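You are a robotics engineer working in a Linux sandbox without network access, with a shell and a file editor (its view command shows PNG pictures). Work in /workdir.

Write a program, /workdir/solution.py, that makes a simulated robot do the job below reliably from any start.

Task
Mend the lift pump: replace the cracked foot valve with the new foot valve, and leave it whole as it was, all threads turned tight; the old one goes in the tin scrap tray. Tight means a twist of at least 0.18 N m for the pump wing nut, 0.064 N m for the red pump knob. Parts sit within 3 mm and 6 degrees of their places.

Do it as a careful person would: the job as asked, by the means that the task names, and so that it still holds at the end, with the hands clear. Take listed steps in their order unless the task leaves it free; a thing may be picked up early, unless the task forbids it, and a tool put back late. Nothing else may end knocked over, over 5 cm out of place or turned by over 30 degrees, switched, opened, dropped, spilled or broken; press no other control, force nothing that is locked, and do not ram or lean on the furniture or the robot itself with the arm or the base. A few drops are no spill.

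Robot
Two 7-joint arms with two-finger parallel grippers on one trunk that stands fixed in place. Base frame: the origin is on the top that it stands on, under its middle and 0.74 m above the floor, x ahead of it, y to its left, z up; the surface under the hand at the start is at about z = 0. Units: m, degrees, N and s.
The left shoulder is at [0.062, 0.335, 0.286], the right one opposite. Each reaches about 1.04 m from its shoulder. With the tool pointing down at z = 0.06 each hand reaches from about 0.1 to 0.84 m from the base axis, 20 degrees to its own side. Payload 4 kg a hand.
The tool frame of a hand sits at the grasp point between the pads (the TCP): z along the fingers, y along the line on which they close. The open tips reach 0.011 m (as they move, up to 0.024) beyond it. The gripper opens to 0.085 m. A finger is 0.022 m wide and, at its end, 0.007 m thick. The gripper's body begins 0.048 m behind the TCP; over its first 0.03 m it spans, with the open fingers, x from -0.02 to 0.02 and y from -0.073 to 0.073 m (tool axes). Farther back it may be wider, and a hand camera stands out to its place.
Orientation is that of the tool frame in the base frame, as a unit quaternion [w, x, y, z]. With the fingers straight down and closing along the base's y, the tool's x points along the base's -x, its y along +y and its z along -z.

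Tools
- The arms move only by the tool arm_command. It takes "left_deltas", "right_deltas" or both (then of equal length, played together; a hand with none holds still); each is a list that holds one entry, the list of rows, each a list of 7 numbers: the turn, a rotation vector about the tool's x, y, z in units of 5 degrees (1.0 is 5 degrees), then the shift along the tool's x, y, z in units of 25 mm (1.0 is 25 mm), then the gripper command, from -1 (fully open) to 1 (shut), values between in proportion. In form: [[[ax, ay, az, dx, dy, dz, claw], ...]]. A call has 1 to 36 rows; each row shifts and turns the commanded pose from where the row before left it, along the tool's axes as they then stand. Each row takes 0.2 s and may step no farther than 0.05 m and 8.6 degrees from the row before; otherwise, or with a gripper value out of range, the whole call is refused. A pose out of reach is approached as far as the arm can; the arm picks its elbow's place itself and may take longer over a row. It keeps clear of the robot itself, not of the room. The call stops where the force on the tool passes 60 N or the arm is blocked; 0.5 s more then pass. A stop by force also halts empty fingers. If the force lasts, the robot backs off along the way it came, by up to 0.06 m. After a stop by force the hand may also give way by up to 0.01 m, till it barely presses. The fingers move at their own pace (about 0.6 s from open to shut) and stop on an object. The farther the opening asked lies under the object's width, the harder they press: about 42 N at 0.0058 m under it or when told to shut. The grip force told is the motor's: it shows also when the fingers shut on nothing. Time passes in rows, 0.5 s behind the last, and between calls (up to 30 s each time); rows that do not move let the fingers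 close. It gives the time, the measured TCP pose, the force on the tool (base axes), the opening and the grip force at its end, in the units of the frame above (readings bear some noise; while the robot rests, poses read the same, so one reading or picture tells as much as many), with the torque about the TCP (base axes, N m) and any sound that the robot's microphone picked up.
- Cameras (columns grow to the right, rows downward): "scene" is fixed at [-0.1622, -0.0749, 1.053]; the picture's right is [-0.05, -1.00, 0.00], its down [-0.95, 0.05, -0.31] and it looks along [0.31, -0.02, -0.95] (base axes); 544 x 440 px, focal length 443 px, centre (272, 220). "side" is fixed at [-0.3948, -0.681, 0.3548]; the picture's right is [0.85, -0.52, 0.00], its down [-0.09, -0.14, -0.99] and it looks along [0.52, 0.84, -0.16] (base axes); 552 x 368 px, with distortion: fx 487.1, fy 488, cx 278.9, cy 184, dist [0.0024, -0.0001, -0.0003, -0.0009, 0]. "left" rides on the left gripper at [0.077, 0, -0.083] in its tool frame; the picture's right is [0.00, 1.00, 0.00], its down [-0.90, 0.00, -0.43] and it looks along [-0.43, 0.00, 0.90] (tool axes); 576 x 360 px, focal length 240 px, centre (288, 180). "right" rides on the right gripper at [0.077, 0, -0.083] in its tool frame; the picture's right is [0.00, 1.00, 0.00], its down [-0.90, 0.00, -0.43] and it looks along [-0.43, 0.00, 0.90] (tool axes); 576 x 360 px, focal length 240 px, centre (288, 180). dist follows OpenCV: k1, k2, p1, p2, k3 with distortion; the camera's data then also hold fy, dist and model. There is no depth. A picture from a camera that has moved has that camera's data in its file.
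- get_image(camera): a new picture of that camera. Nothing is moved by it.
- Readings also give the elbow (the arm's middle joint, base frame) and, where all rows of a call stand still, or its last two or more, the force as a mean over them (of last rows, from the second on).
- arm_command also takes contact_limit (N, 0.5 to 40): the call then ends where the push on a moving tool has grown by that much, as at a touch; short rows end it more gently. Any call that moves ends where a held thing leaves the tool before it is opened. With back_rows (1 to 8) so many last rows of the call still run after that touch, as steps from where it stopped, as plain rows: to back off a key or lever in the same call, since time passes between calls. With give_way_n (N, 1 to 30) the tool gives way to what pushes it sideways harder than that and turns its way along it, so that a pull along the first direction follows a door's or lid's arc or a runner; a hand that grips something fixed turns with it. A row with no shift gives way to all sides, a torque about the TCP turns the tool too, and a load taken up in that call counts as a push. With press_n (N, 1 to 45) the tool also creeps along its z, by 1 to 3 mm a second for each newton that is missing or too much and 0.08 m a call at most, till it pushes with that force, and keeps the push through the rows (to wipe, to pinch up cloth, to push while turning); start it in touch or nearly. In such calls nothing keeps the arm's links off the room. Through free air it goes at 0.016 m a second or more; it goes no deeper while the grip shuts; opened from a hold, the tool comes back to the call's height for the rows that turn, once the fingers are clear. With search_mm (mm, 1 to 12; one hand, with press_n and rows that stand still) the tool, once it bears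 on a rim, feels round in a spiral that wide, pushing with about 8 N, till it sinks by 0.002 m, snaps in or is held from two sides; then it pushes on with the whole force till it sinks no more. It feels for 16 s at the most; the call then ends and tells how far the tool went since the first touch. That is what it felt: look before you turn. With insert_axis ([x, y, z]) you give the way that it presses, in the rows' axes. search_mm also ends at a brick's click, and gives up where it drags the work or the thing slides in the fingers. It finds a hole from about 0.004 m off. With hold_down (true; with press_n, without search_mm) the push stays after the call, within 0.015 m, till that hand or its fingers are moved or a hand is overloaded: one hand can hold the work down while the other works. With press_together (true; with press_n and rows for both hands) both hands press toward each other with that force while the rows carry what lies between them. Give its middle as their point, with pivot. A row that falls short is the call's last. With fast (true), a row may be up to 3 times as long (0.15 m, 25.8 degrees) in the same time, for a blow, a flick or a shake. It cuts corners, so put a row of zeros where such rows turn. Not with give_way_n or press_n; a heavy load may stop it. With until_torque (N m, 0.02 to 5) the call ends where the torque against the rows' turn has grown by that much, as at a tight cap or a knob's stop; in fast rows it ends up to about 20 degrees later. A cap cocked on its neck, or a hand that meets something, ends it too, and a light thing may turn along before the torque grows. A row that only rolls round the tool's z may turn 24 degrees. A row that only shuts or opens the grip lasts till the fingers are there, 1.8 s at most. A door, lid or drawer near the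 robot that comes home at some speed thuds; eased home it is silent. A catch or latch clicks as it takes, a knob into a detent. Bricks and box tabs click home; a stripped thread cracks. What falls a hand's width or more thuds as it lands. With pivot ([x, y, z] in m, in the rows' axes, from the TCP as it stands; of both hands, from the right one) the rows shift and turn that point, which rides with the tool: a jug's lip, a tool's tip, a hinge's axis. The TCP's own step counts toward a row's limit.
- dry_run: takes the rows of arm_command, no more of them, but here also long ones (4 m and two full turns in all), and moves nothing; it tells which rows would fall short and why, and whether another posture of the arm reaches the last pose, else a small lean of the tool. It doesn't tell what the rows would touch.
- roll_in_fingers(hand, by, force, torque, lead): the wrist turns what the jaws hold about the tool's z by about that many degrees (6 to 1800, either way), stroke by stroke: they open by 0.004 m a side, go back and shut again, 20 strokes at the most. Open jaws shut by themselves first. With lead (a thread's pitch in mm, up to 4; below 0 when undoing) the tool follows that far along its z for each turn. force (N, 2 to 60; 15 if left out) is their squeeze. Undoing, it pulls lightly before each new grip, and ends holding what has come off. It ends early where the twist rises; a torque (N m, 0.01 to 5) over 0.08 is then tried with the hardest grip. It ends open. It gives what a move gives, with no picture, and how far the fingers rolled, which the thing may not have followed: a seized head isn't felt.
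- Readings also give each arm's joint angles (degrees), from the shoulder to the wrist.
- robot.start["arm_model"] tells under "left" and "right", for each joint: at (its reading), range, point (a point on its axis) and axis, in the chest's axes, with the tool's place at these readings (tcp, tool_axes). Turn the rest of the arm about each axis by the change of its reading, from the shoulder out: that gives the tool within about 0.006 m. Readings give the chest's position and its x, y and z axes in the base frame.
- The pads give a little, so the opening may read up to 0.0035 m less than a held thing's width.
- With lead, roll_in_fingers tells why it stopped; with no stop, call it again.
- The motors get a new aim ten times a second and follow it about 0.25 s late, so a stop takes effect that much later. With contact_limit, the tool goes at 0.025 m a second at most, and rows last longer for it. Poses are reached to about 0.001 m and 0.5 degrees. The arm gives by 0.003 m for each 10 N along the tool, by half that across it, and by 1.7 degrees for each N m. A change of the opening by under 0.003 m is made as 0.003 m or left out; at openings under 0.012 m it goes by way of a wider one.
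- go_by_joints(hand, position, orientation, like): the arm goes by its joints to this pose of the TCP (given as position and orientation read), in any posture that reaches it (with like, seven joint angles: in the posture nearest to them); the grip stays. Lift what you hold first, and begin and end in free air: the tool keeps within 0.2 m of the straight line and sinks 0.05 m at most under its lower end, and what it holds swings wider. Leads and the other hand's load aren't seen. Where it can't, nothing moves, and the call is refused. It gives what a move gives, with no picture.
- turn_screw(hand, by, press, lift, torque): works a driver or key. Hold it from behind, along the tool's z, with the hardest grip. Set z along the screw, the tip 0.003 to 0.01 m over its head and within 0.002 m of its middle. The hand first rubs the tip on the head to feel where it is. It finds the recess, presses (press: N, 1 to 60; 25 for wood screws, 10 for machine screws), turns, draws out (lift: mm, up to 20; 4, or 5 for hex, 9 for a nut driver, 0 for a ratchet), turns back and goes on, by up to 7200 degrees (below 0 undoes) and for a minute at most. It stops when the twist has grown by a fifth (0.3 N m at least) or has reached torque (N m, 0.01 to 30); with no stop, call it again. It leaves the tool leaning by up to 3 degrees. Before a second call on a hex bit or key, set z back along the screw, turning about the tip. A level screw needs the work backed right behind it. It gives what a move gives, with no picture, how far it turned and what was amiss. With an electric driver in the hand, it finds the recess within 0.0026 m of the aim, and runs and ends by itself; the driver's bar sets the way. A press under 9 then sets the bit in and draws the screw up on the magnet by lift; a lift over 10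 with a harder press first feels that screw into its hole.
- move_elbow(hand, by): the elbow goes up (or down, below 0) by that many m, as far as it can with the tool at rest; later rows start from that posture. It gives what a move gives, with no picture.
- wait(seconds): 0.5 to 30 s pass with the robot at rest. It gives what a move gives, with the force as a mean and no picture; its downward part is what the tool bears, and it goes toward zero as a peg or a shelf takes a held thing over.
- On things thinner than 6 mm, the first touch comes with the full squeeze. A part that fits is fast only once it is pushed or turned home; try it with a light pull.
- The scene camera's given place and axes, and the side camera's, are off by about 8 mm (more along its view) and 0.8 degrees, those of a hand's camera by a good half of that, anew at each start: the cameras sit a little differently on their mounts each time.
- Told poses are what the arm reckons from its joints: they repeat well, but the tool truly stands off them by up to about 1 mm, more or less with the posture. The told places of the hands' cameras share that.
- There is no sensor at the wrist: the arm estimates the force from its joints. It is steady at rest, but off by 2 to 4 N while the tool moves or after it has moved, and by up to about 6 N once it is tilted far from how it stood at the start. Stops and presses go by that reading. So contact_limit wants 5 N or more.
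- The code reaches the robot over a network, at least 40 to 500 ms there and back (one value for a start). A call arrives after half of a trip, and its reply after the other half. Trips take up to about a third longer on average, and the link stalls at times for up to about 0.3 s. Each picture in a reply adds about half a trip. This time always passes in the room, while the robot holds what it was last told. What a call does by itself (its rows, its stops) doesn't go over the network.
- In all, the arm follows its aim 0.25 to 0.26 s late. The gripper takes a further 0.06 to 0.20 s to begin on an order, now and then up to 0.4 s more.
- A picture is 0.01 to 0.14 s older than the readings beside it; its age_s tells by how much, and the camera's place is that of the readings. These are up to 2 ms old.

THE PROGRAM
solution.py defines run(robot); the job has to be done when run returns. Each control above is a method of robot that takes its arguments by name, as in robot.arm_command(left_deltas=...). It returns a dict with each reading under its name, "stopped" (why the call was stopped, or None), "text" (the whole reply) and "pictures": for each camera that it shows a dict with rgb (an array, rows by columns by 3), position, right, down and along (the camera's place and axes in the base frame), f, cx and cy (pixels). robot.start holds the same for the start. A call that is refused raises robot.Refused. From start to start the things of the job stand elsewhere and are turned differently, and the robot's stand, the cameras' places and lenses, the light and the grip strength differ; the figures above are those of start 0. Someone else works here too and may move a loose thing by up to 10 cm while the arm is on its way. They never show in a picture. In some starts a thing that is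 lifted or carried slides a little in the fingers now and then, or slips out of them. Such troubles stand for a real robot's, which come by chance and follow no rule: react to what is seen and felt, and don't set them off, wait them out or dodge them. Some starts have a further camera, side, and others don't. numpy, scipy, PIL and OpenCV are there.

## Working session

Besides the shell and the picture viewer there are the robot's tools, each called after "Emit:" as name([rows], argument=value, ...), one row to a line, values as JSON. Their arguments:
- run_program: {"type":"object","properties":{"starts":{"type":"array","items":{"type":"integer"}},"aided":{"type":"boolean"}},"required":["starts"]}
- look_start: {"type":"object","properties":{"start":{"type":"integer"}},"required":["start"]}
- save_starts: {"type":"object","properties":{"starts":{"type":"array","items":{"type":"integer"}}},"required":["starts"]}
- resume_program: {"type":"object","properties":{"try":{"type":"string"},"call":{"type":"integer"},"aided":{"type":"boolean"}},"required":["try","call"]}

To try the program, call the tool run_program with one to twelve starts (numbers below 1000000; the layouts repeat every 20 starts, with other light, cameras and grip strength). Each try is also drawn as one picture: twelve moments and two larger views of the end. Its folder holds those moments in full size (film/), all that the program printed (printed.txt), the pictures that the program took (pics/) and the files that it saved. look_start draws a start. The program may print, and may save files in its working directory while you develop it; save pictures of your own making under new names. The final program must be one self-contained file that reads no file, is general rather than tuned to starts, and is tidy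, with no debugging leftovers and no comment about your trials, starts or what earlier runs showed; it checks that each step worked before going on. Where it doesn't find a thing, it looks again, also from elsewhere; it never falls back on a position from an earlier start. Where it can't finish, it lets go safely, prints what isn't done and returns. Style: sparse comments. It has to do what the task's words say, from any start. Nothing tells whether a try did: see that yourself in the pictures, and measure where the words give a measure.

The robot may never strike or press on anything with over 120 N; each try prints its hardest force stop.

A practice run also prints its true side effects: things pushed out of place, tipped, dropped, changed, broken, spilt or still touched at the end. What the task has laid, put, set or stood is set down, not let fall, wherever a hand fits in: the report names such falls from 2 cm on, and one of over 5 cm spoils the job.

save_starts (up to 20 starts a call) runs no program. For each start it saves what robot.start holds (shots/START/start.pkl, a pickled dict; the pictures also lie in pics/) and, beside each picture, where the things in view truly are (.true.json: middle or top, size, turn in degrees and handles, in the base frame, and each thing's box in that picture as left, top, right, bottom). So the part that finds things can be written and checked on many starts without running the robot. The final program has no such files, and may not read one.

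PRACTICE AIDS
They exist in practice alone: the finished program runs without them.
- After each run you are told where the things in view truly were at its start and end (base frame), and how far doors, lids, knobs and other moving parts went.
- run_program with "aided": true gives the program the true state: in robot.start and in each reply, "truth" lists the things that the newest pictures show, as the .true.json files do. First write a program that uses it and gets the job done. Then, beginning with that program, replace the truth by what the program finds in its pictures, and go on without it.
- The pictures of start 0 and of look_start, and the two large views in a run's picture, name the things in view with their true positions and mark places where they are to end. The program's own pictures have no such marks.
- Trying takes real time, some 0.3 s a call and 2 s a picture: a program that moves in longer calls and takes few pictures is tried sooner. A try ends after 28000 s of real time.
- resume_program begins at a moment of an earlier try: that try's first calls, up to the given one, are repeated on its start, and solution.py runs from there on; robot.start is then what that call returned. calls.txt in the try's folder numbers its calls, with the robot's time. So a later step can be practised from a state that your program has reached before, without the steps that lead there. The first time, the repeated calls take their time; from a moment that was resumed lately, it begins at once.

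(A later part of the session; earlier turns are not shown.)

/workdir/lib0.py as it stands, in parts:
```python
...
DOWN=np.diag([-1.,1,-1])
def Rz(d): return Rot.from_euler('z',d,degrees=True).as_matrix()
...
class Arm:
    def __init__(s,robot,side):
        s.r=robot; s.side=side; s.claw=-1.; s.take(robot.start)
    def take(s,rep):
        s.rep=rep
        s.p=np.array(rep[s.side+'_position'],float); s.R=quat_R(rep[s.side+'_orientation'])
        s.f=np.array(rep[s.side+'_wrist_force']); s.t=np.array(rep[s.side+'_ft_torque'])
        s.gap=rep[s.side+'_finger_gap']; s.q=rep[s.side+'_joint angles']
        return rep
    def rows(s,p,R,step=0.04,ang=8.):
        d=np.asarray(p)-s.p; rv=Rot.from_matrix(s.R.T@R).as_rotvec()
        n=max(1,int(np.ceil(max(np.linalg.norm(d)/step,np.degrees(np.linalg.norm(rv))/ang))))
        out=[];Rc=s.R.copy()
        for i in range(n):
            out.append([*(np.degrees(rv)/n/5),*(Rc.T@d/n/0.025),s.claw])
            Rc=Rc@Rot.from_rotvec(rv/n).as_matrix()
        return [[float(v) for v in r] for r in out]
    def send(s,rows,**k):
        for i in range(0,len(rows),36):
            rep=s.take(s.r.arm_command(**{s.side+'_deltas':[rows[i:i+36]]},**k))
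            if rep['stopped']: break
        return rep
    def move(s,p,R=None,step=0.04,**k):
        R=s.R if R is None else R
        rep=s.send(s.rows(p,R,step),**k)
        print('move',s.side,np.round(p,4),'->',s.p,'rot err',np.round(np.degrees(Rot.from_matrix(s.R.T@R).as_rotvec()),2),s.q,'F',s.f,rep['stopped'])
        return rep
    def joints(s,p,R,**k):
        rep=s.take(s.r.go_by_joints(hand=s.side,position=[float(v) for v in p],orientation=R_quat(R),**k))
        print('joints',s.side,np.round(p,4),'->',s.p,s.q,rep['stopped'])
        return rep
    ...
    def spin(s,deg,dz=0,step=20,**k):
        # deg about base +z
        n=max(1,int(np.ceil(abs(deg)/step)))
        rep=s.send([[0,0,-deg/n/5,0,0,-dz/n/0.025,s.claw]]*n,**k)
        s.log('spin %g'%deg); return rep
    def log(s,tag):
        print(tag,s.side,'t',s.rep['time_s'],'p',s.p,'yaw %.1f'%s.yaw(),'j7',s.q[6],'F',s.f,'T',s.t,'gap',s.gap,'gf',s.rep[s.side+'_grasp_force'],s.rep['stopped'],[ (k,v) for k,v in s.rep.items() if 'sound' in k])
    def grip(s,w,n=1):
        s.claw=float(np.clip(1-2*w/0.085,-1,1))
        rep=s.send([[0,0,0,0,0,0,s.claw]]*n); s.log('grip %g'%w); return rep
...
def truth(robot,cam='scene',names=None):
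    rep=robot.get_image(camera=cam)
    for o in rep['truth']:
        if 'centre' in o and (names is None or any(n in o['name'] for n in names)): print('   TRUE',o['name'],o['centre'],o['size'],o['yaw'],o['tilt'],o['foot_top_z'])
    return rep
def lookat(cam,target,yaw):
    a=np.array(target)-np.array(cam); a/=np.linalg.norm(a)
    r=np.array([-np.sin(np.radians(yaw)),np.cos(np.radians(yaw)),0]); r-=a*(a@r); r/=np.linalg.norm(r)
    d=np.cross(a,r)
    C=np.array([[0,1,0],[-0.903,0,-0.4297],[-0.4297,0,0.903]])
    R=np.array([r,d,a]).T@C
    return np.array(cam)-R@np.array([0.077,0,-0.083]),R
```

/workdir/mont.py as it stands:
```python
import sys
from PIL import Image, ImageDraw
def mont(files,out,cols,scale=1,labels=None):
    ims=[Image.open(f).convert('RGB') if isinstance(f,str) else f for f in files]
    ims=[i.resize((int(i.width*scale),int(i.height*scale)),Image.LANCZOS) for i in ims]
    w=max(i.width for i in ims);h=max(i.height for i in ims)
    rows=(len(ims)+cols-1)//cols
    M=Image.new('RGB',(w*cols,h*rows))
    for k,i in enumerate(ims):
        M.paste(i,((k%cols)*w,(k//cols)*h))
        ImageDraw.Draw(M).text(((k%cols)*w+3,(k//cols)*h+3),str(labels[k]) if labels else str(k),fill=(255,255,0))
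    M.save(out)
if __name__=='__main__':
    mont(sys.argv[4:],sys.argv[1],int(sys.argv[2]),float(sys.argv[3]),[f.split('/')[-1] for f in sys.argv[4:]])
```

Emit:
run_program(starts=[0], aided=true)

```text
start 0: the program ran to its end; ended at 46 s after 42 calls; force stops 0; side effects: none; picture: runs/003_start0/film.png
truly, at the start (base frame, m): new foot valve middle [0.031, -0.11, 0.011], turned -149.0 degrees; pump barrel middle [0.19, -0.045, 0.075], turned -90.0 degrees; pump plunger middle [0.21, -0.045, 0.119], turned -90.0 degrees; white rod guide middle [0.21, -0.045, 0.123], turned -90.0 degrees; pump cover middle [0.21, -0.045, 0.142], turned -90.0 degrees; pump wing nut middle [0.21, 0.011, 0.153], turned -90.0 degrees; pump wing nut middle [0.21, -0.101, 0.153], turned -90.0 degrees; red pump knob middle [0.21, -0.045, 0.195], turned -90.0 degrees; tin scrap tray top [0.3, 0.136, 0.004], turned -111.0 degrees; leaflet middle [0.575, 0.014, 0.133], turned -99.0 degrees; tin scrap tray middle [0.3, 0.136, 0.012], turned -111.0 degrees
truly, at the end (base frame, m): new foot valve middle [0.031, -0.11, 0.011], turned -149.0 degrees; pump barrel middle [0.191, -0.046, 0.075], turned -89.0 degrees; pump plunger middle [0.21, -0.046, 0.119], turned 100.0 degrees; white rod guide middle [0.21, -0.046, 0.123], turned -89.0 degrees; pump cover middle [0.21, -0.045, 0.142], turned -90.0 degrees; pump wing nut middle [0.21, 0.011, 0.153], turned -90.0 degrees; pump wing nut middle [0.21, -0.101, 0.153], turned -90.0 degrees; red pump knob middle [0.21, -0.046, 0.195], turned 100.0 degrees; tin scrap tray top [0.3, 0.136, 0.004], turned -111.0 degrees; tin scrap tray middle [0.3, 0.136, 0.012], turned -111.0 degrees; leaflet middle [0.575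, 0.014, 0.133], turned -99.0 degrees
.02] gap 0.038 gf 20.4 None []
spin 10 right t 25.7 p [ 0.2102 -0.0459  0.2113] yaw -149.9 j7 -33.9 F [-1.   0.7  0.9] T [-0.15 -0.19  0.04] gap 0.038 gf 20.3 None []
spin 10 right t 26.5 p [ 0.2101 -0.0458  0.2113] yaw -140.1 j7 -24.6 F [-0.4 -0.6  2.1] T [ 0.15 -0.25  0.22] gap 0.038 gf 20.3 None []
   TRUE pump plunger [0.21, -0.045, 0.119] [0.042, 0.041, 0.134] -50.0 0 [0.052, 0.186]
   TRUE red pump knob [0.21, -0.045, 0.195] [0.038, 0.038, 0.031] -50.0 0 [0.179, 0.21]
spin 45 right t 27.8 p [ 0.2102 -0.0458  0.2113] yaw -94.9 j7 12.7 F [-1.3  0.7  1. ] T [-0.18 -0.31  0.15] gap 0.038 gf 20.5 None []
spin 45 right t 28.9 p [ 0.2095 -0.0458  0.2112] yaw -49.8 j7 42.3 F [ 0.1  0.8 -0.3] T [-0.13 -0.21  0.07] gap 0.038 gf 20.3 None []
spin 45 right t 30.1 p [ 0.2098 -0.0456  0.2112] yaw -5.0 j7 76.1 F [-0.8 -0.6  1.6] T [ 0.03 -0.17  0.09] gap 0.038 gf 19.8 None []
spin 45 right t 31.2 p [ 0.2103 -0.0454  0.2112] yaw 40.4 j7 108.6 F [-1.  -1.2  1.7] T [ 0.2  -0.29  0.16] gap 0.038 gf 20.6 None []
   TRUE pump plunger [0.21, -0.046, 0.119] [0.042, 0.041, 0.134] 130.0 0 [0.052, 0.186]
   TRUE red pump knob [0.21, -0.046, 0.195] [0.038, 0.038, 0.031] 130.0 0 [0.179, 0.21]
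grip 0.05 right t 32.3 p [ 0.2103 -0.0454  0.2111] yaw 40.3 j7 108.5 F [-0.9 -1.2  1.7] T [ 0.18 -0.28  0.15] gap 0.0504 gf 0.1 None []
   TRUE pump plunger [0.21, -0.046, 0.119] [0.042, 0.041, 0.134] 130.0 0 [0.052, 0.186]
   TRUE red pump knob [0.21, -0.046, 0.195] [0.038, 0.038, 0.031] 130.0 0 [0.179, 0.21]
spin -330 right t 37.5 p [ 0.21   -0.0451  0.2112] yaw 70.1 j7 -120.0 F [-1.2  0.   1.4] T [ 0.01 -0.18  0.11] gap 0.0504 gf 0.0 None []
grip 0.035 right t 38.7 p [ 0.2095 -0.0451  0.2111] yaw 69.9 j7 -120.0 F [-0.7 -0.1  1.2] T [ 0.07 -0.33  0.09] gap 0.0375 gf 19.9 None []
spin 110 right t 40.6 p [ 0.2102 -0.0452  0.2108] yaw -179.7 j7 -53.5 F [-0.6  1.1  1.5] T [-0.15 -0.09 -0.09] gap 0.0375 gf 20.8 None []
spin 110 right t 42.8 p [ 0.2104 -0.0451  0.2108] yaw -69.6 j7 36.6 F [ 0.4 -0.2 -0.2] T [-0.18  0.13 -0.11] gap 0.0375 gf 20.0 None []
spin 110 right t 44.8 p [ 0.2103 -0.0455  0.2108] yaw 40.4 j7 108.9 F [-1.4 -0.8  1.5] T [ 0.15 -0.2   0.09] gap 0.0375 gf 20.0 None []
grip 0.05 right t 45.8 p [ 0.2103 -0.0456  0.2108] yaw 40.0 j7 108.7 F [-1.1 -1.   1.6] T [ 0.21 -0.15  0.07] gap 0.0504 gf 0.0 None []
   TRUE pump plunger [0.21, -0.046, 0.119] [0.042, 0.041, 0.134] 100.0 0 [0.052, 0.186]
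   TRUE red pump knob [0.21, -0.046, 0.195] [0.038, 0.038, 0.031] 100.0 0 [0.179, 0.21]
```

```bash
cd /workdir; d=$(ls -d runs/* | tail -1); echo $d; cat $d/printed.txt
```

```text
runs/003_start0
move left [0.3  0.35 0.4 ] -> [0.2996 0.3501 0.3997] rot err [-0.23  0.   -0.11] [31.9, -12.7, 27.7, 99.2, 5.7, 92.1, 175.6] F [-2.8 -0.4  0.2] None
move right [ 0.21  -0.045  0.3  ] -> [ 0.2112 -0.0456  0.3007] rot err [0. 0. 0.] [43.8, 3.8, -19.1, 104.1, 1.3, 72.3, 116.7] F [-0.3 -0.8  0.5] None
zero right t 5.7 p [ 0.2112 -0.0455  0.3006] yaw 0.0 j7 116.7 F [-0.5 -0.8  0.5] T [-0.07 -0.17  0.  ] gap 0.0851 gf 0.0 None []
zero right t 6.5 p [ 0.2112 -0.0455  0.3007] yaw 0.0 j7 116.7 F [-0.8 -0.8  0.3] T [-0.07 -0.22  0.  ] gap 0.0851 gf 0.0 None []
zero right t 8.1 p [ 0.21   -0.0456  0.3004] yaw 0.0 j7 116.5 F [ 0.2 -0.4  1.1] T [-0.04 -0.02  0.07] gap 0.0851 gf 0.0 None []
dx .2 right t 8.8 p [ 0.2101 -0.0456  0.3005] yaw 0.0 j7 116.5 F [ 0.2 -0.4  0.8] T [-0.03 -0.01  0.07] gap 0.0851 gf 0.0 None []
dx .2 right t 9.5 p [ 0.2101 -0.0456  0.3004] yaw 0.0 j7 116.5 F [-0.1 -0.3  0.7] T [-0.04 -0.05  0.06] gap 0.0851 gf 0.1 None []
dx .2 right t 10.3 p [ 0.2091 -0.0455  0.3003] yaw 0.0 j7 116.4 F [0.7 0.1 0.8] T [-0.03  0.06  0.02] gap 0.0851 gf 0.1 None []
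dx -.5 right t 11.0 p [ 0.2103 -0.0453  0.3005] yaw 0.0 j7 116.5 F [0.4 0.1 1. ] T [-0.09 -0.01  0.02] gap 0.0851 gf 0.0 None []
dx -.5 right t 11.8 p [ 0.2102 -0.0453  0.3004] yaw 0.0 j7 116.5 F [0.6 0.3 1.1] T [-0.11  0.03  0.02] gap 0.0851 gf 0.0 None []
dx -.5 right t 12.5 p [ 0.2111 -0.0455  0.3004] yaw 0.0 j7 116.6 F [-0.2  0.   1.2] T [-0.15 -0.07  0.  ] gap 0.0851 gf 0.1 None []
spin -180 right t 16.3 p [ 0.2114 -0.0451  0.2996] yaw 179.9 j7 -61.6 F [-1.4 -1.3 -0.4] T [ 0.23 -0.44  0.19] gap 0.0851 gf 0.0 None []
move right [ 0.21  -0.045  0.25 ] -> [ 0.2096 -0.0451  0.2506] rot err [ 0.11 -0.23  0.23] [60.6, 5.9, -1.8, 111.5, 0.4, 62.6, -62.4] F [ 0.3 -0.4  1.7] None
move right [ 0.21  -0.045  0.25 ] -> [ 0.2098 -0.0453  0.2506] rot err [-0.   -0.23  0.23] [60.6, 5.8, -1.8, 111.6, 0.4, 62.6, -62.4] F [ 0.2 -0.6  1.8] None
move right [ 0.21  -0.045  0.25 ] -> [ 0.2105 -0.0452  0.2489] rot err [ 0.    0.23 -0.46] [60.2, 6.1, -1.6, 111.5, -0.1, 62.5, -62.1] F [ 0.1 -0.6  1.9] None
grip 0.055 right t 20.0 p [ 0.2105 -0.0451  0.2488] yaw 179.7 j7 -62.1 F [ 0.4 -0.6  2. ] T [-0.04 -0.04  0.13] gap 0.0552 gf 0.0 None []
move right [ 0.21  -0.045  0.211] -> [ 0.2101 -0.0443  0.2115] rot err [ 0.23 -0.11  0.23] [60.5, 9.1, -2.0, 116.0, 0.6, 55.1, -62.6] F [ 0.1 -1.2  2.1] None
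move right [ 0.21  -0.045  0.211] -> [ 0.2098 -0.0447  0.211 ] rot err [-0.34  0.34 -0.34] [60.0, 8.9, -1.9, 116.3, -0.2, 54.7, -62.0] F [-0.3 -1.3  2.1] None
move right [ 0.21  -0.045  0.211] -> [ 0.2094 -0.0456  0.2111] rot err [ 0.23 -0.11  0.23] [60.4, 8.9, -2.0, 116.2, 0.6, 55.0, -62.6] F [-0.5 -0.1  1.5] None
grip 0.035 right t 23.5 p [ 0.2094 -0.0456  0.2111] yaw -179.8 j7 -62.6 F [-0.7 -0.2  1.7] T [-0.02 -0.22  0.12] gap 0.038 gf 20.2 None []
time_s: 23.5
left_position: [0.2997, 0.3499, 0.3996]
left_orientation: [0.0, 0.001, 1.0, 0.0]
left_wrist_force: [-2.8, -0.4, 0.3]
left_mean force: [-2.77, -0.38, 0.26]
left_ft_torque: [0.03, -0.33, 0.02]
left_finger_gap: 0.0851
left_grasp_force: 0.1
left_joint angles: [31.8, -12.7, 27.5, 99.2, 5.8, 92.1, 175.4]
left_elbow: [-0.0129, 0.3819, 0.6969]
right_position: [0.2094, -0.0456, 0.2111]
right_orientation: [0.002, 1.0, 0.002, 0.001]
right_wrist_force: [-0.7, -0.2, 1.7]
right_mean force: [-0.53, -0.31, 1.65]
right_ft_torque: [-0.02, -0.22, 0.12]
right_finger_gap: 0.038
right_grasp_force: 20.2
right_joint angles: [60.4, 8.9, -2.0, 116.2, 0.7, 55.0, -62.6]
right_elbow: [0.097, -0.276, 0.702]
right joints allow a turn about the tool's z of: [120.0, -320.0]
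chest position: [0.0001, -0.0001, 0.2857]
chest axes: [[1.0, 0.0, 0.0], [0.0, 1.0, 0.0], [0.0, 0.0, 1.0]]
spin 10 right t 24.2 p [ 0.2103 -0.0458  0.2114] yaw -169.9 j7 -52.8 F [-0.4 -1.4  2. ] T [ 0.18 -0.08 -0.08] gap 0.038 gf 20.6 None []
spin 10 right t 25.0 p [ 0.21   -0.0458  0.2114] yaw -159.9 j7 -43.3 F [-1.4 -1.2  1. ] T [ 0.08 -0.31  0.02] gap 0.038 gf 20.4 None []
spin 10 right t 25.7 p [ 0.2102 -0.0459  0.2113] yaw -149.9 j7 -33.9 F [-1.   0.7  0.9] T [-0.15 -0.19  0.04] gap 0.038 gf 20.3 None []
spin 10 right t 26.5 p [ 0.2101 -0.0458  0.2113] yaw -140.1 j7 -24.6 F [-0.4 -0.6  2.1] T [ 0.15 -0.25  0.22] gap 0.038 gf 20.3 None []
   TRUE pump plunger [0.21, -0.045, 0.119] [0.042, 0.041, 0.134] -50.0 0 [0.052, 0.186]
   TRUE red pump knob [0.21, -0.045, 0.195] [0.038, 0.038, 0.031] -50.0 0 [0.179, 0.21]
spin 45 right t 27.8 p [ 0.2102 -0.0458  0.2113] yaw -94.9 j7 12.7 F [-1.3  0.7  1. ] T [-0.18 -0.31  0.15] gap 0.038 gf 20.5 None []
spin 45 right t 28.9 p [ 0.2095 -0.0458  0.2112] yaw -49.8 j7 42.3 F [ 0.1  0.8 -0.3] T [-0.13 -0.21  0.07] gap 0.038 gf 20.3 None []
spin 45 right t 30.1 p [ 0.2098 -0.0456  0.2112] yaw -5.0 j7 76.1 F [-0.8 -0.6  1.6] T [ 0.03 -0.17  0.09] gap 0.038 gf 19.8 None []
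spin 45 right t 31.2 p [ 0.2103 -0.0454  0.2112] yaw 40.4 j7 108.6 F [-1.  -1.2  1.7] T [ 0.2  -0.29  0.16] gap 0.038 gf 20.6 None []
   TRUE pump plunger [0.21, -0.046, 0.119] [0.042, 0.041, 0.134] 130.0 0 [0.052, 0.186]
   TRUE red pump knob [0.21, -0.046, 0.195] [0.038, 0.038, 0.031] 130.0 0 [0.179, 0.21]
grip 0.05 right t 32.3 p [ 0.2103 -0.0454  0.2111] yaw 40.3 j7 108.5 F [-0.9 -1.2  1.7] T [ 0.18 -0.28  0.15] gap 0.0504 gf 0.1 None []
   TRUE pump plunger [0.21, -0.046, 0.119] [0.042, 0.041, 0.134] 130.0 0 [0.052, 0.186]
   TRUE red pump knob [0.21, -0.046, 0.195] [0.038, 0.038, 0.031] 130.0 0 [0.179, 0.21]
spin -330 right t 37.5 p [ 0.21   -0.0451  0.2112] yaw 70.1 j7 -120.0 F [-1.2  0.   1.4] T [ 0.01 -0.18  0.11] gap 0.0504 gf 0.0 None []
grip 0.035 right t 38.7 p [ 0.2095 -0.0451  0.2111] yaw 69.9 j7 -120.0 F [-0.7 -0.1  1.2] T [ 0.07 -0.33  0.09] gap 0.0375 gf 19.9 None []
spin 110 right t 40.6 p [ 0.2102 -0.0452  0.2108] yaw -179.7 j7 -53.5 F [-0.6  1.1  1.5] T [-0.15 -0.09 -0.09] gap 0.0375 gf 20.8 None []
spin 110 right t 42.8 p [ 0.2104 -0.0451  0.2108] yaw -69.6 j7 36.6 F [ 0.4 -0.2 -0.2] T [-0.18  0.13 -0.11] gap 0.0375 gf 20.0 None []
spin 110 right t 44.8 p [ 0.2103 -0.0455  0.2108] yaw 40.4 j7 108.9 F [-1.4 -0.8  1.5] T [ 0.15 -0.2   0.09] gap 0.0375 gf 20.0 None []
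grip 0.05 right t 45.8 p [ 0.2103 -0.0456  0.2108] yaw 40.0 j7 108.7 F [-1.1 -1.   1.6] T [ 0.21 -0.15  0.07] gap 0.0504 gf 0.0 None []
   TRUE pump plunger [0.21, -0.046, 0.119] [0.042, 0.041, 0.134] 100.0 0 [0.052, 0.186]
   TRUE red pump knob [0.21, -0.046, 0.195] [0.038, 0.038, 0.031] 100.0 0 [0.179, 0.21]
```

```bash
cd /workdir; python3 - <<'E'
import re
s=open('lib0.py').read()
# track the commanded pose
s=s.replace("s.r=robot; s.side=side; s.claw=-1.; s.take(robot.start)","s.r=robot; s.side=side; s.take(robot.start); s.cp=s.p.copy(); s.cR=s.R.copy(); s.claw=float(np.clip(1-2*s.gap/0.085,-1,1)) if robot.start[side+'_grasp_force']<5 else float(np.clip(1-2*(s.gap-0.006)/0.085,-1,1))")
s=s.replace("d=np.asarray(p)-s.p; rv=Rot.from_matrix(s.R.T@R).as_rotvec()","d=np.asarray(p)-s.cp; rv=Rot.from_matrix(s.cR.T@R).as_rotvec()")
s=s.replace("out=[];Rc=s.R.copy()","out=[];Rc=s.cR.copy()")
s=s.replace("""            if rep['stopped']: break
""","""            for r in rows[i:i+36]:
                s.cp=s.cp+s.cR@np.array(r[3:6])*0.025; s.cR=s.cR@Rot.from_rotvec(np.radians(np.array(r[:3])*5)).as_matrix()
            if rep['stopped'] or any(x in k for x in ('press_n','give_way_n')): s.cp=s.p.copy(); s.cR=s.R.copy()
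            if rep['stopped']: break
""")
s=s.replace("R=s.R if R is None else R","R=s.cR if R is None else R")
s=s.replace("print('joints',","s.cp=np.array(p,float); s.cR=R.copy(); print('joints',")
open('lib0.py','w').write(s)
E
cat > e1.py <<'E'
def run(robot):
    A=Arm(robot,'left'); B=Arm(robot,'right')
    rep=B.move([0.3,-0.4,0.4],DOWN)
    A.take(rep)
    c=np.array([0.21,-0.045,0.0])
    A.move(c+[0.1,0,0.32],DOWN)
    A.spin(180)
    for cam,t,y in [(c+[0.17,0,0.2],c+[0,0,0.17],180),(c+[0.17,0,0.165],c+[0,0,0.16],180),(c+[0.17,0.056,0.16],c+[0,0.056,0.16],180),(c+[0.18,0,0.12],c+[0,0,0.11],180),(c+[0.15,0.12,0.14],c+[0,0,0.12],218),(c+[0.0,0.23,0.14],c+[0,0,0.13],270)]:
        p,R=lookat(cam,t,y)
        A.move(p,R)
        robot.get_image(camera='left')
    A.move(c+[0,0.15,0.32],Rz(180)@DOWN)
    A.move(c+[0,0.056,0.25],Rz(180)@DOWN)
    robot.get_image(camera='left')
    A.grip(0.03)
    A.move(c+[0,0.056,0.2],Rz(270)@DOWN)
    robot.get_image(camera='left')
    for cam,t,y in [(c+[0.22,0.02,0.2],c+[0,0.02,0.19],180)]:
        p,R=lookat(cam,t,y)
        B.spin(-170)
        B.move(p+[0,-0.1,0.1],R)
        B.move(p,R)
        robot.get_image(camera='right')
E
cat lib0.py e1.py > solution.py
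```

```text
(no output)
```

Emit:
run_program(starts=[0], aided=true)

```text
start 0: the program ran to its end; ended at 34 s after 25 calls; force stops 0; side effects: none; picture: runs/004_start0/film.png
truly, at the start (base frame, m): new foot valve middle [0.031, -0.11, 0.011], turned -149.0 degrees; pump barrel middle [0.19, -0.045, 0.075], turned -90.0 degrees; pump plunger middle [0.21, -0.045, 0.119], turned -90.0 degrees; white rod guide middle [0.21, -0.045, 0.123], turned -90.0 degrees; pump cover middle [0.21, -0.045, 0.142], turned -90.0 degrees; pump wing nut middle [0.21, 0.011, 0.153], turned -90.0 degrees; pump wing nut middle [0.21, -0.101, 0.153], turned -90.0 degrees; red pump knob middle [0.21, -0.045, 0.195], turned -90.0 degrees; tin scrap tray top [0.3, 0.136, 0.004], turned -111.0 degrees; leaflet middle [0.575, 0.014, 0.133], turned -99.0 degrees; tin scrap tray middle [0.3, 0.136, 0.012], turned -111.0 degrees
truly, at the end (base frame, m): new foot valve middle [0.031, -0.11, 0.011], turned -149.0 degrees; pump barrel middle [0.19, -0.045, 0.075], turned -90.0 degrees; pump plunger middle [0.21, -0.045, 0.119], turned -91.0 degrees; white rod guide middle [0.21, -0.045, 0.123], turned -90.0 degrees; pump cover middle [0.21, -0.045, 0.142], turned -90.0 degrees; pump wing nut middle [0.21, 0.011, 0.153], turned -90.0 degrees; pump wing nut middle [0.21, -0.101, 0.153], turned -90.0 degrees; red pump knob middle [0.21, -0.045, 0.195], turned -91.0 degrees; tin scrap tray top [0.3, 0.136, 0.004], turned -111.0 degrees; tin scrap tray middle [0.3, 0.136, 0.012], turned -111.0 degrees; leaflet middle [0.575, 0.014, 0.133], turned -99.0 degrees
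move right [ 0.3 -0.4  0.4] -> [ 0.2995 -0.4     0.3998] rot err [ 0.23 -0.11  0.  ] [51.8, -18.0, 47.7, 98.5, 13.0, 93.8, 175.4] F [-0.2 -1.3  1. ] None
move left [ 0.31  -0.045  0.32 ] -> [ 0.3111 -0.0445  0.32  ] rot err [0. 0. 0.] [41.2, 21.2, -22.0, 79.5, 7.8, 80.8, 117.0] F [-0.5  2.2 -2.4] None
spin 180 left t 7.9 p [ 0.3101 -0.0444  0.3197] yaw 179.8 j7 -24.3 F [1.  0.5 0.8] T [-0.04  0.26  0.  ] gap 0.0851 gf 0.1 None []
move left [ 0.2677 -0.045   0.2146] -> [ 0.2681 -0.0451  0.2147] rot err [0.   0.12 0.26] [56.2, 53.7, 35.6, 71.4, -48.2, 116.7, -18.9] F [1.8 2.  2.2] None
move left [ 0.271  -0.045   0.1957] -> [ 0.2716 -0.0455  0.1966] rot err [ 0.04 -0.1  -0.16] [48.4, 58.5, 23.4, 67.4, -46.5, 117.5, -21.9] F [0.7 2.5 2.5] None
move left [0.272  0.011  0.1939] -> [0.2722 0.0113 0.1942] rot err [ 0.29 -0.03 -0.18] [38.8, 54.9, 11.7, 75.5, -36.0, 111.4, -19.8] F [ 0.5  1.1 -0.1] None
move left [ 0.2803 -0.045   0.1478] -> [ 0.2797 -0.046   0.1473] rot err [-0.    0.12  0.  ] [42.3, 61.6, 10.8, 66.4, -39.5, 108.8, -24.8] F [0.3 3.8 0.1] None
move left [0.2733 0.0057 0.1625] -> [0.2739 0.0062 0.1628] rot err [0.24 0.1  0.12] [32.5, 43.8, 18.0, 106.7, -55.4, 85.9, -19.8] F [-2.2  0.8  0.5] None
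move left [0.21   0.0756 0.1691] -> [0.2293 0.0547 0.1676] rot err [-13.62  -1.05  -7.65] [4.4, 34.6, 1.6, 144.9, -77.5, 62.0, 0.0] F [-0.3  3.6  0.2] None
move left [0.21  0.105 0.32 ] -> [0.236  0.0798 0.3195] rot err [ -0.92  -0.34 -15.74] [40.2, 1.0, -15.7, 103.3, 1.2, 76.2, -40.5] F [-1.   1.1 -1.6] None
move left [0.21  0.011 0.25 ] -> [ 0.2102 -0.0098  0.2474] rot err [ -1.15  -0.23 -15.63] [50.0, 14.3, -20.7, 102.7, 6.4, 65.0, -57.3] F [-1.7  3.7  0.4] None
grip 0.03 left t 22.9 p [ 0.2114 -0.0094  0.2471] yaw 164.4 j7 -57.0 F [-2.   2.1  0.6] T [-0.45 -0.18  0.08] gap 0.0304 gf 0.0 None []
move left [0.21  0.011 0.2  ] -> [ 0.212  -0.0079  0.1971] rot err [  0.33  -1.3  -15.53] [63.2, 16.6, -4.0, 109.0, 2.6, 55.3, -143.0] F [ 1.  -0.6  0.3] None
spin -170 right t 29.0 p [ 0.3    -0.4     0.4004] yaw -170.1 j7 38.2 F [-0.1  0.9  0.9] T [-0.19 -0.15  0.05] gap 0.0851 gf 0.0 None []
move right [ 0.3205 -0.125   0.3289] -> [ 0.3212 -0.1249  0.3289] rot err [ 0.14  0.15 -0.22] [-4.2, 54.7, -57.8, 69.4, -4.6, 117.7, -57.7] F [-1.9 -0.3  2.1] None
move right [ 0.3205 -0.025   0.2289] -> [ 0.321  -0.0263  0.2297] rot err [-0.06  0.06 -0.1 ] [8.0, 65.6, -54.4, 64.3, -1.1, 107.6, -58.4] F [-2.2 -1.3  3.1] None
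```

```bash
cd /workdir; d=$(ls -d runs/* | tail -1); echo $d; python3 mont.py v/a.png 3 1.15 $(ls $d/pics/*.png | tail -n +5)
```

```text
runs/004_start0
```

View /workdir/v/a.png

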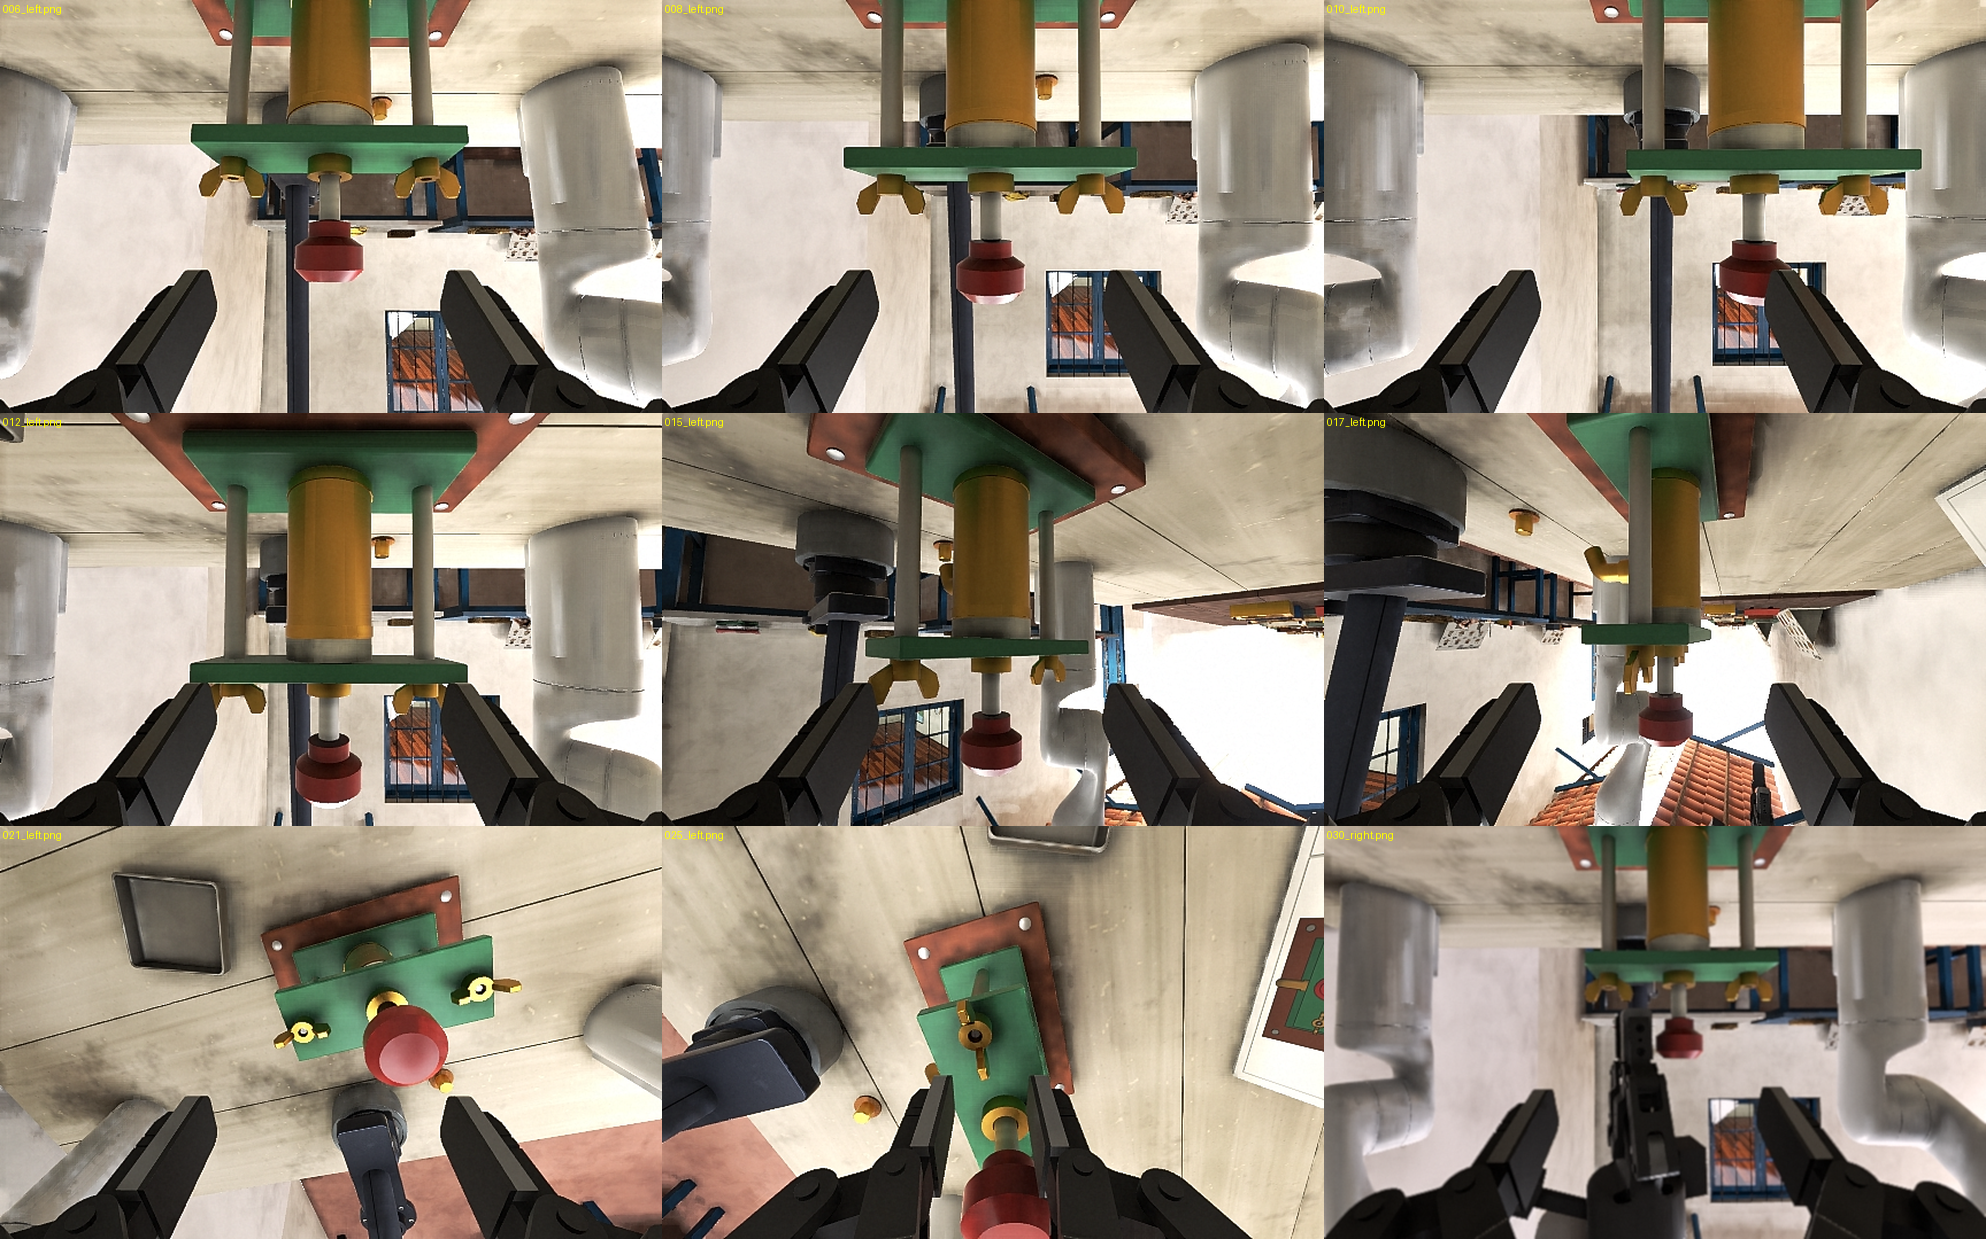

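```bash
cd /workdir; cat > geo.py <<'E'
import json, numpy as np, cv2
from PIL import Image
def load(path):
    d=json.load(open(path.replace('.png','.json'))); d={k:(np.array(v) if isinstance(v,list) else v) for k,v in d.items()}
    d['rgb']=np.array(Image.open(path).convert('RGB')); return d
def proj(c,P):
    Q=np.asarray(P,float)-c['position']; z=Q@c['along']
    return np.stack([c['cx']+c['f']*(Q@c['right'])/z,c['cy']+c['f']*(Q@c['down'])/z],-1)
def rect(c,o,u,v,ru,rv,res=0.0001,grid=0.01):
    """resample plane o+a*u+b*v; a right, b up"""
    a=np.arange(ru[0],ru[1],res); b=np.arange(rv[1],rv[0],-res)
    P=np.array(o)+a[None,:,None]*np.array(u)+b[:,None,None]*np.array(v)
    m=(proj(c,P)-0.5).astype(np.float32)
    im=cv2.remap(c['rgb'],m[...,0],m[...,1],cv2.INTER_CUBIC)
    if grid:
        ov=im.copy()
        for g in np.arange(np.ceil(ru[0]/grid)*grid,ru[1],grid):
            x=int(round((g-ru[0])/res)); cv2.line(ov,(x,0),(x,im.shape[0]),(0,255,255),1); cv2.putText(im,'%d'%round(g*1000),(x+2,12),0,0.4,(0,0,255))
        for g in np.arange(np.ceil(rv[0]/grid)*grid,rv[1],grid):
            y=int(round((rv[1]-g)/res)); cv2.line(ov,(0,y),(im.shape[1],y),(0,255,255),1); cv2.putText(im,'%d'%round(g*1000),(2,y-2),0,0.4,(0,0,255))
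        im=cv2.addWeighted(im,0.7,ov,0.3,0)
    return im
E
python3 -c "
from geo import *
c=load('runs/004_start0/pics/008_left.png')
im=rect(c,[0.21,-0.045,0],[0,1,0],[0,0,1],(-0.085,0.085),(0.11,0.22),0.000125)
Image.fromarray(im).save('v/a.png')
"
```

```text
(no output)
```

View /workdir/v/a.png

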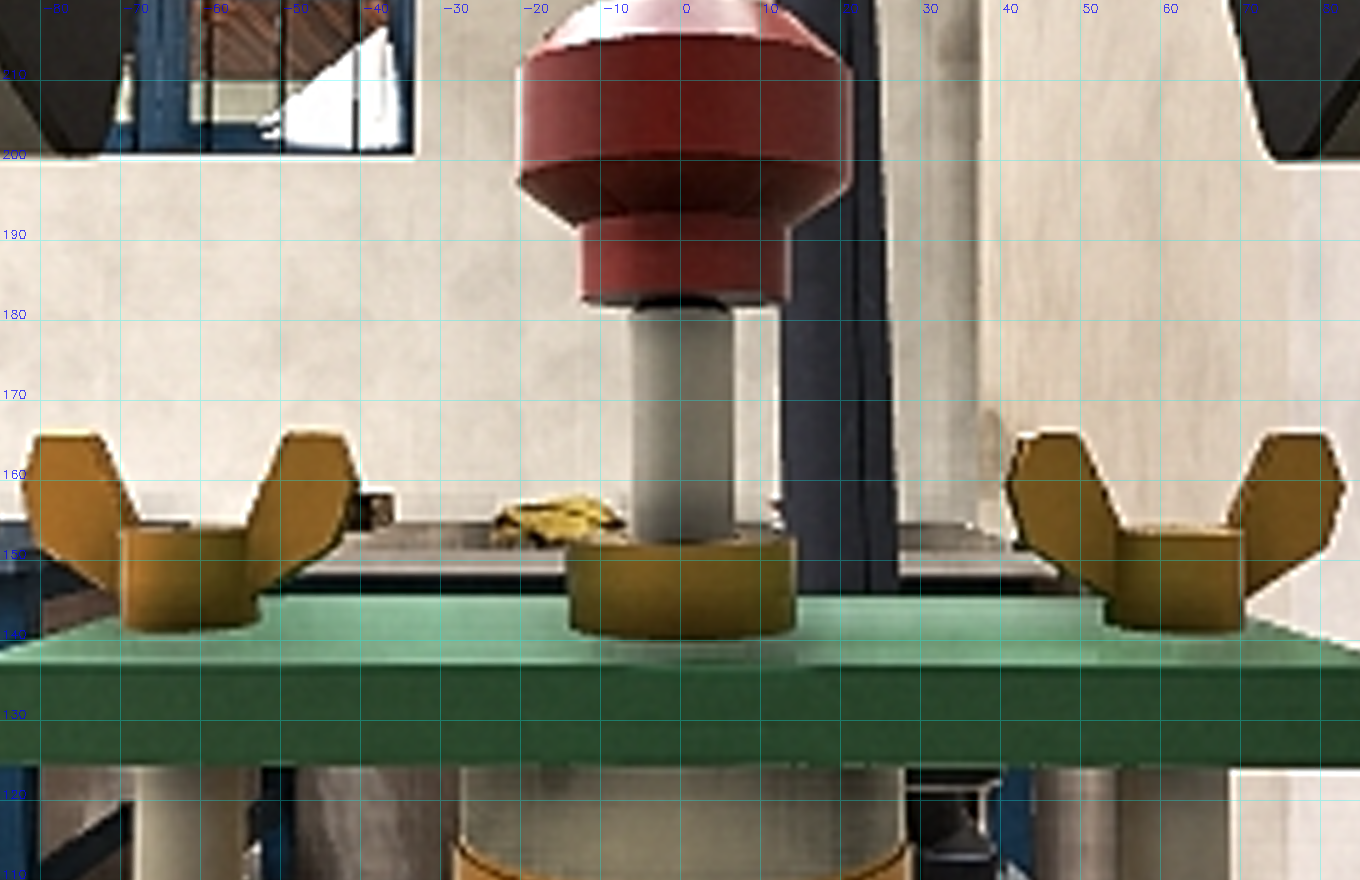

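```bash
cd /workdir; cat > e1.py <<'E'
def run(robot):
    L=Arm(robot,'left'); A=Arm(robot,'right')
    rep=L.move([0.3,0.35,0.4],DOWN)
    A.take(rep)
    c=np.array([0.21,-0.045,0.0])
    A.move(c+[0,0,0.3],DOWN)
    A.spin(-250)
    A.grip(0.055)
    A.move(c+[0,0,0.212])
    A.grip(0.03)
    for i in range(6):
        rep=A.move(A.cp+[0,0,0.01],contact_limit=15)
        if rep['stopped']: break
    print(rep['text'])
    truth(robot,'scene')
    for i in range(4):
        A.spin(10,step=2)
    truth(robot,'scene',['knob','plunger'])
    A.move(c+[0,0,0.214],contact_limit=10)
    rep=A.send([[0,0,0,0,0,0,A.claw]]*5,press_n=25); A.log('press')
    print(rep['text'])
    truth(robot,'scene',['knob','plunger'])
    rep=A.send([[0,0,-1,0,0,0,A.claw]]*18,press_n=25); A.log('press')
    truth(robot,'scene',['knob','plunger'])
    rep=A.send([[0,0,-3,0,0,0,A.claw]]*12,press_n=10); A.log('press')
    truth(robot,'scene',['knob','plunger'])
E
cat lib0.py e1.py > solution.py
```

```text
(no output)
```

Emit:
run_program(starts=[0], aided=true)

```text
start 0: the program ran to its end; ended at 37 s after 24 calls; force stops 0; side effects: pump knob is still touched; picture: runs/005_start0/film.png
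truly, at the start (base frame, m): new foot valve middle [0.031, -0.11, 0.011], turned -149.0 degrees; pump barrel middle [0.19, -0.045, 0.075], turned -90.0 degrees; pump plunger middle [0.21, -0.045, 0.119], turned -90.0 degrees; white rod guide middle [0.21, -0.045, 0.123], turned -90.0 degrees; pump cover middle [0.21, -0.045, 0.142], turned -90.0 degrees; pump wing nut middle [0.21, 0.011, 0.153], turned -90.0 degrees; pump wing nut middle [0.21, -0.101, 0.153], turned -90.0 degrees; red pump knob middle [0.21, -0.045, 0.195], turned -90.0 degrees; tin scrap tray top [0.3, 0.136, 0.004], turned -111.0 degrees; leaflet middle [0.575, 0.014, 0.133], turned -99.0 degrees; tin scrap tray middle [0.3, 0.136, 0.012], turned -111.0 degrees
truly, at the end (base frame, m): new foot valve middle [0.031, -0.11, 0.011], turned -149.0 degrees; pump barrel middle [0.189, -0.045, 0.075], turned -89.0 degrees; pump plunger middle [0.209, -0.044, 0.119], turned 4.0 degrees; white rod guide middle [0.21, -0.045, 0.123], turned -75.0 degrees; pump cover middle [0.21, -0.045, 0.142], turned -90.0 degrees; pump wing nut middle [0.21, 0.011, 0.153], turned -90.0 degrees; pump wing nut middle [0.21, -0.101, 0.153], turned -90.0 degrees; red pump knob middle [0.211, -0.044, 0.195], turned -147.0 degrees; tin scrap tray top [0.3, 0.136, 0.004], turned -111.0 degrees; tin scrap tray middle [0.3, 0.136, 0.012], turned -111.0 degrees; leaflet middle [0.575, 0.014, 0.133], turned -99.0 degrees
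7 j7 -74.5 F [-1.4 -0.5 -3.5] T [ 0.05 -0.49 -0.03] gap 0.038 gf 40.0 None []
spin 10 right t 22.0 p [ 0.2099 -0.0451  0.2531] yaw 140.2 j7 -67.6 F [-0.7 -1.5 -3. ] T [ 0.15 -0.2  -0.05] gap 0.038 gf 40.4 None []
spin 10 right t 23.6 p [ 0.2098 -0.0452  0.2531] yaw 149.7 j7 -61.2 F [-0.9  0.5 -1.7] T [ 0.01 -0.26  0.02] gap 0.038 gf 40.7 None []
   TRUE pump plunger [0.21, -0.045, 0.16] [0.042, 0.041, 0.134] -50.0 0 [0.093, 0.227]
   TRUE red pump knob [0.21, -0.045, 0.236] [0.038, 0.038, 0.031] -50.0 0 [0.22, 0.251]
move right [ 0.21  -0.045  0.214] -> [ 0.2102 -0.0452  0.214 ] rot err [ 0.16 -0.19 -0.22] [125.6, 24.3, 85.7, 117.4, -27.2, 63.6, -57.7] F [-0.3  1.1  0.5] None
press right t 27.3 p [ 0.2112 -0.044   0.211 ] yaw 149.7 j7 -57.2 F [-3.2 -2.3 24. ] T [-0.15 -0.09  0.26] gap 0.038 gf 40.8 None []
time_s: 27.3
left_position: [0.2997, 0.3495, 0.3998]
left_orientation: [0.0, 0.001, 1.0, 0.0]
left_wrist_force: [-2.8, -0.5, 0.4]
left_mean force: [-2.85, -0.47, 0.44]
left_ft_torque: [0.03, -0.31, 0.02]
left_finger_gap: 0.0851
left_grasp_force: 0.1
left_joint angles: [31.6, -12.6, 27.3, 99.1, 5.7, 92.1, 175.4]
left_elbow: [-0.0129, 0.3819, 0.697]
right_position: [0.2112, -0.044, 0.211]
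right_orientation: [0.002, 0.965, -0.261, -0.001]
right_wrist_force: [-3.2, -2.3, 24.0]
right_mean force: [-2.6, -1.43, 18.31]
right_ft_torque: [-0.15, -0.09, 0.26]
right_finger_gap: 0.038
right_grasp_force: 40.8
right_joint angles: [124.6, 24.5, 84.8, 117.6, -27.6, 63.1, -57.2]
right_elbow: [-0.033, -0.175, 0.666]
right joints allow a turn about the tool's z of: [70.0, -260.0]
chest position: [0.0001, -0.0001, 0.2857]
chest axes: [[1.0, 0.0, 0.0002], [0.0, 1.0, 0.0], [-0.0002, 0.0, 1.0]]
   TRUE pump plunger [0.21, -0.044, 0.119] [0.042, 0.041, 0.134] -50.0 1 [0.052, 0.186]
   TRUE red pump knob [0.211, -0.044, 0.194] [0.038, 0.038, 0.031] -50.0 1 [0.179, 0.21]
press right t 31.5 p [ 0.211  -0.0437  0.2071] yaw -120.1 j7 13.2 F [-2.  -4.4 23.5] T [ 0.01 -0.21  0.1 ] gap 0.0373 gf 39.3 None []
   TRUE pump plunger [0.211, -0.045, 0.119] [0.042, 0.041, 0.134] -3.0 1 [0.052, 0.186]
   TRUE red pump knob [0.211, -0.044, 0.195] [0.038, 0.038, 0.031] 34.0 1 [0.179, 0.21]
press right t 37.0 p [ 0.2108 -0.0445  0.2078] yaw 59.7 j7 176.5 F [-2.3 -1.   8.5] T [ 0.13 -0.05 -0.04] gap 0.0373 gf 39.6 None []
   TRUE pump plunger [0.209, -0.044, 0.119] [0.042, 0.041, 0.134] 4.0 1 [0.052, 0.187]
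   TRUE red pump knob [0.211, -0.044, 0.195] [0.038, 0.038, 0.031] -147.0 1 [0.179, 0.211]
```

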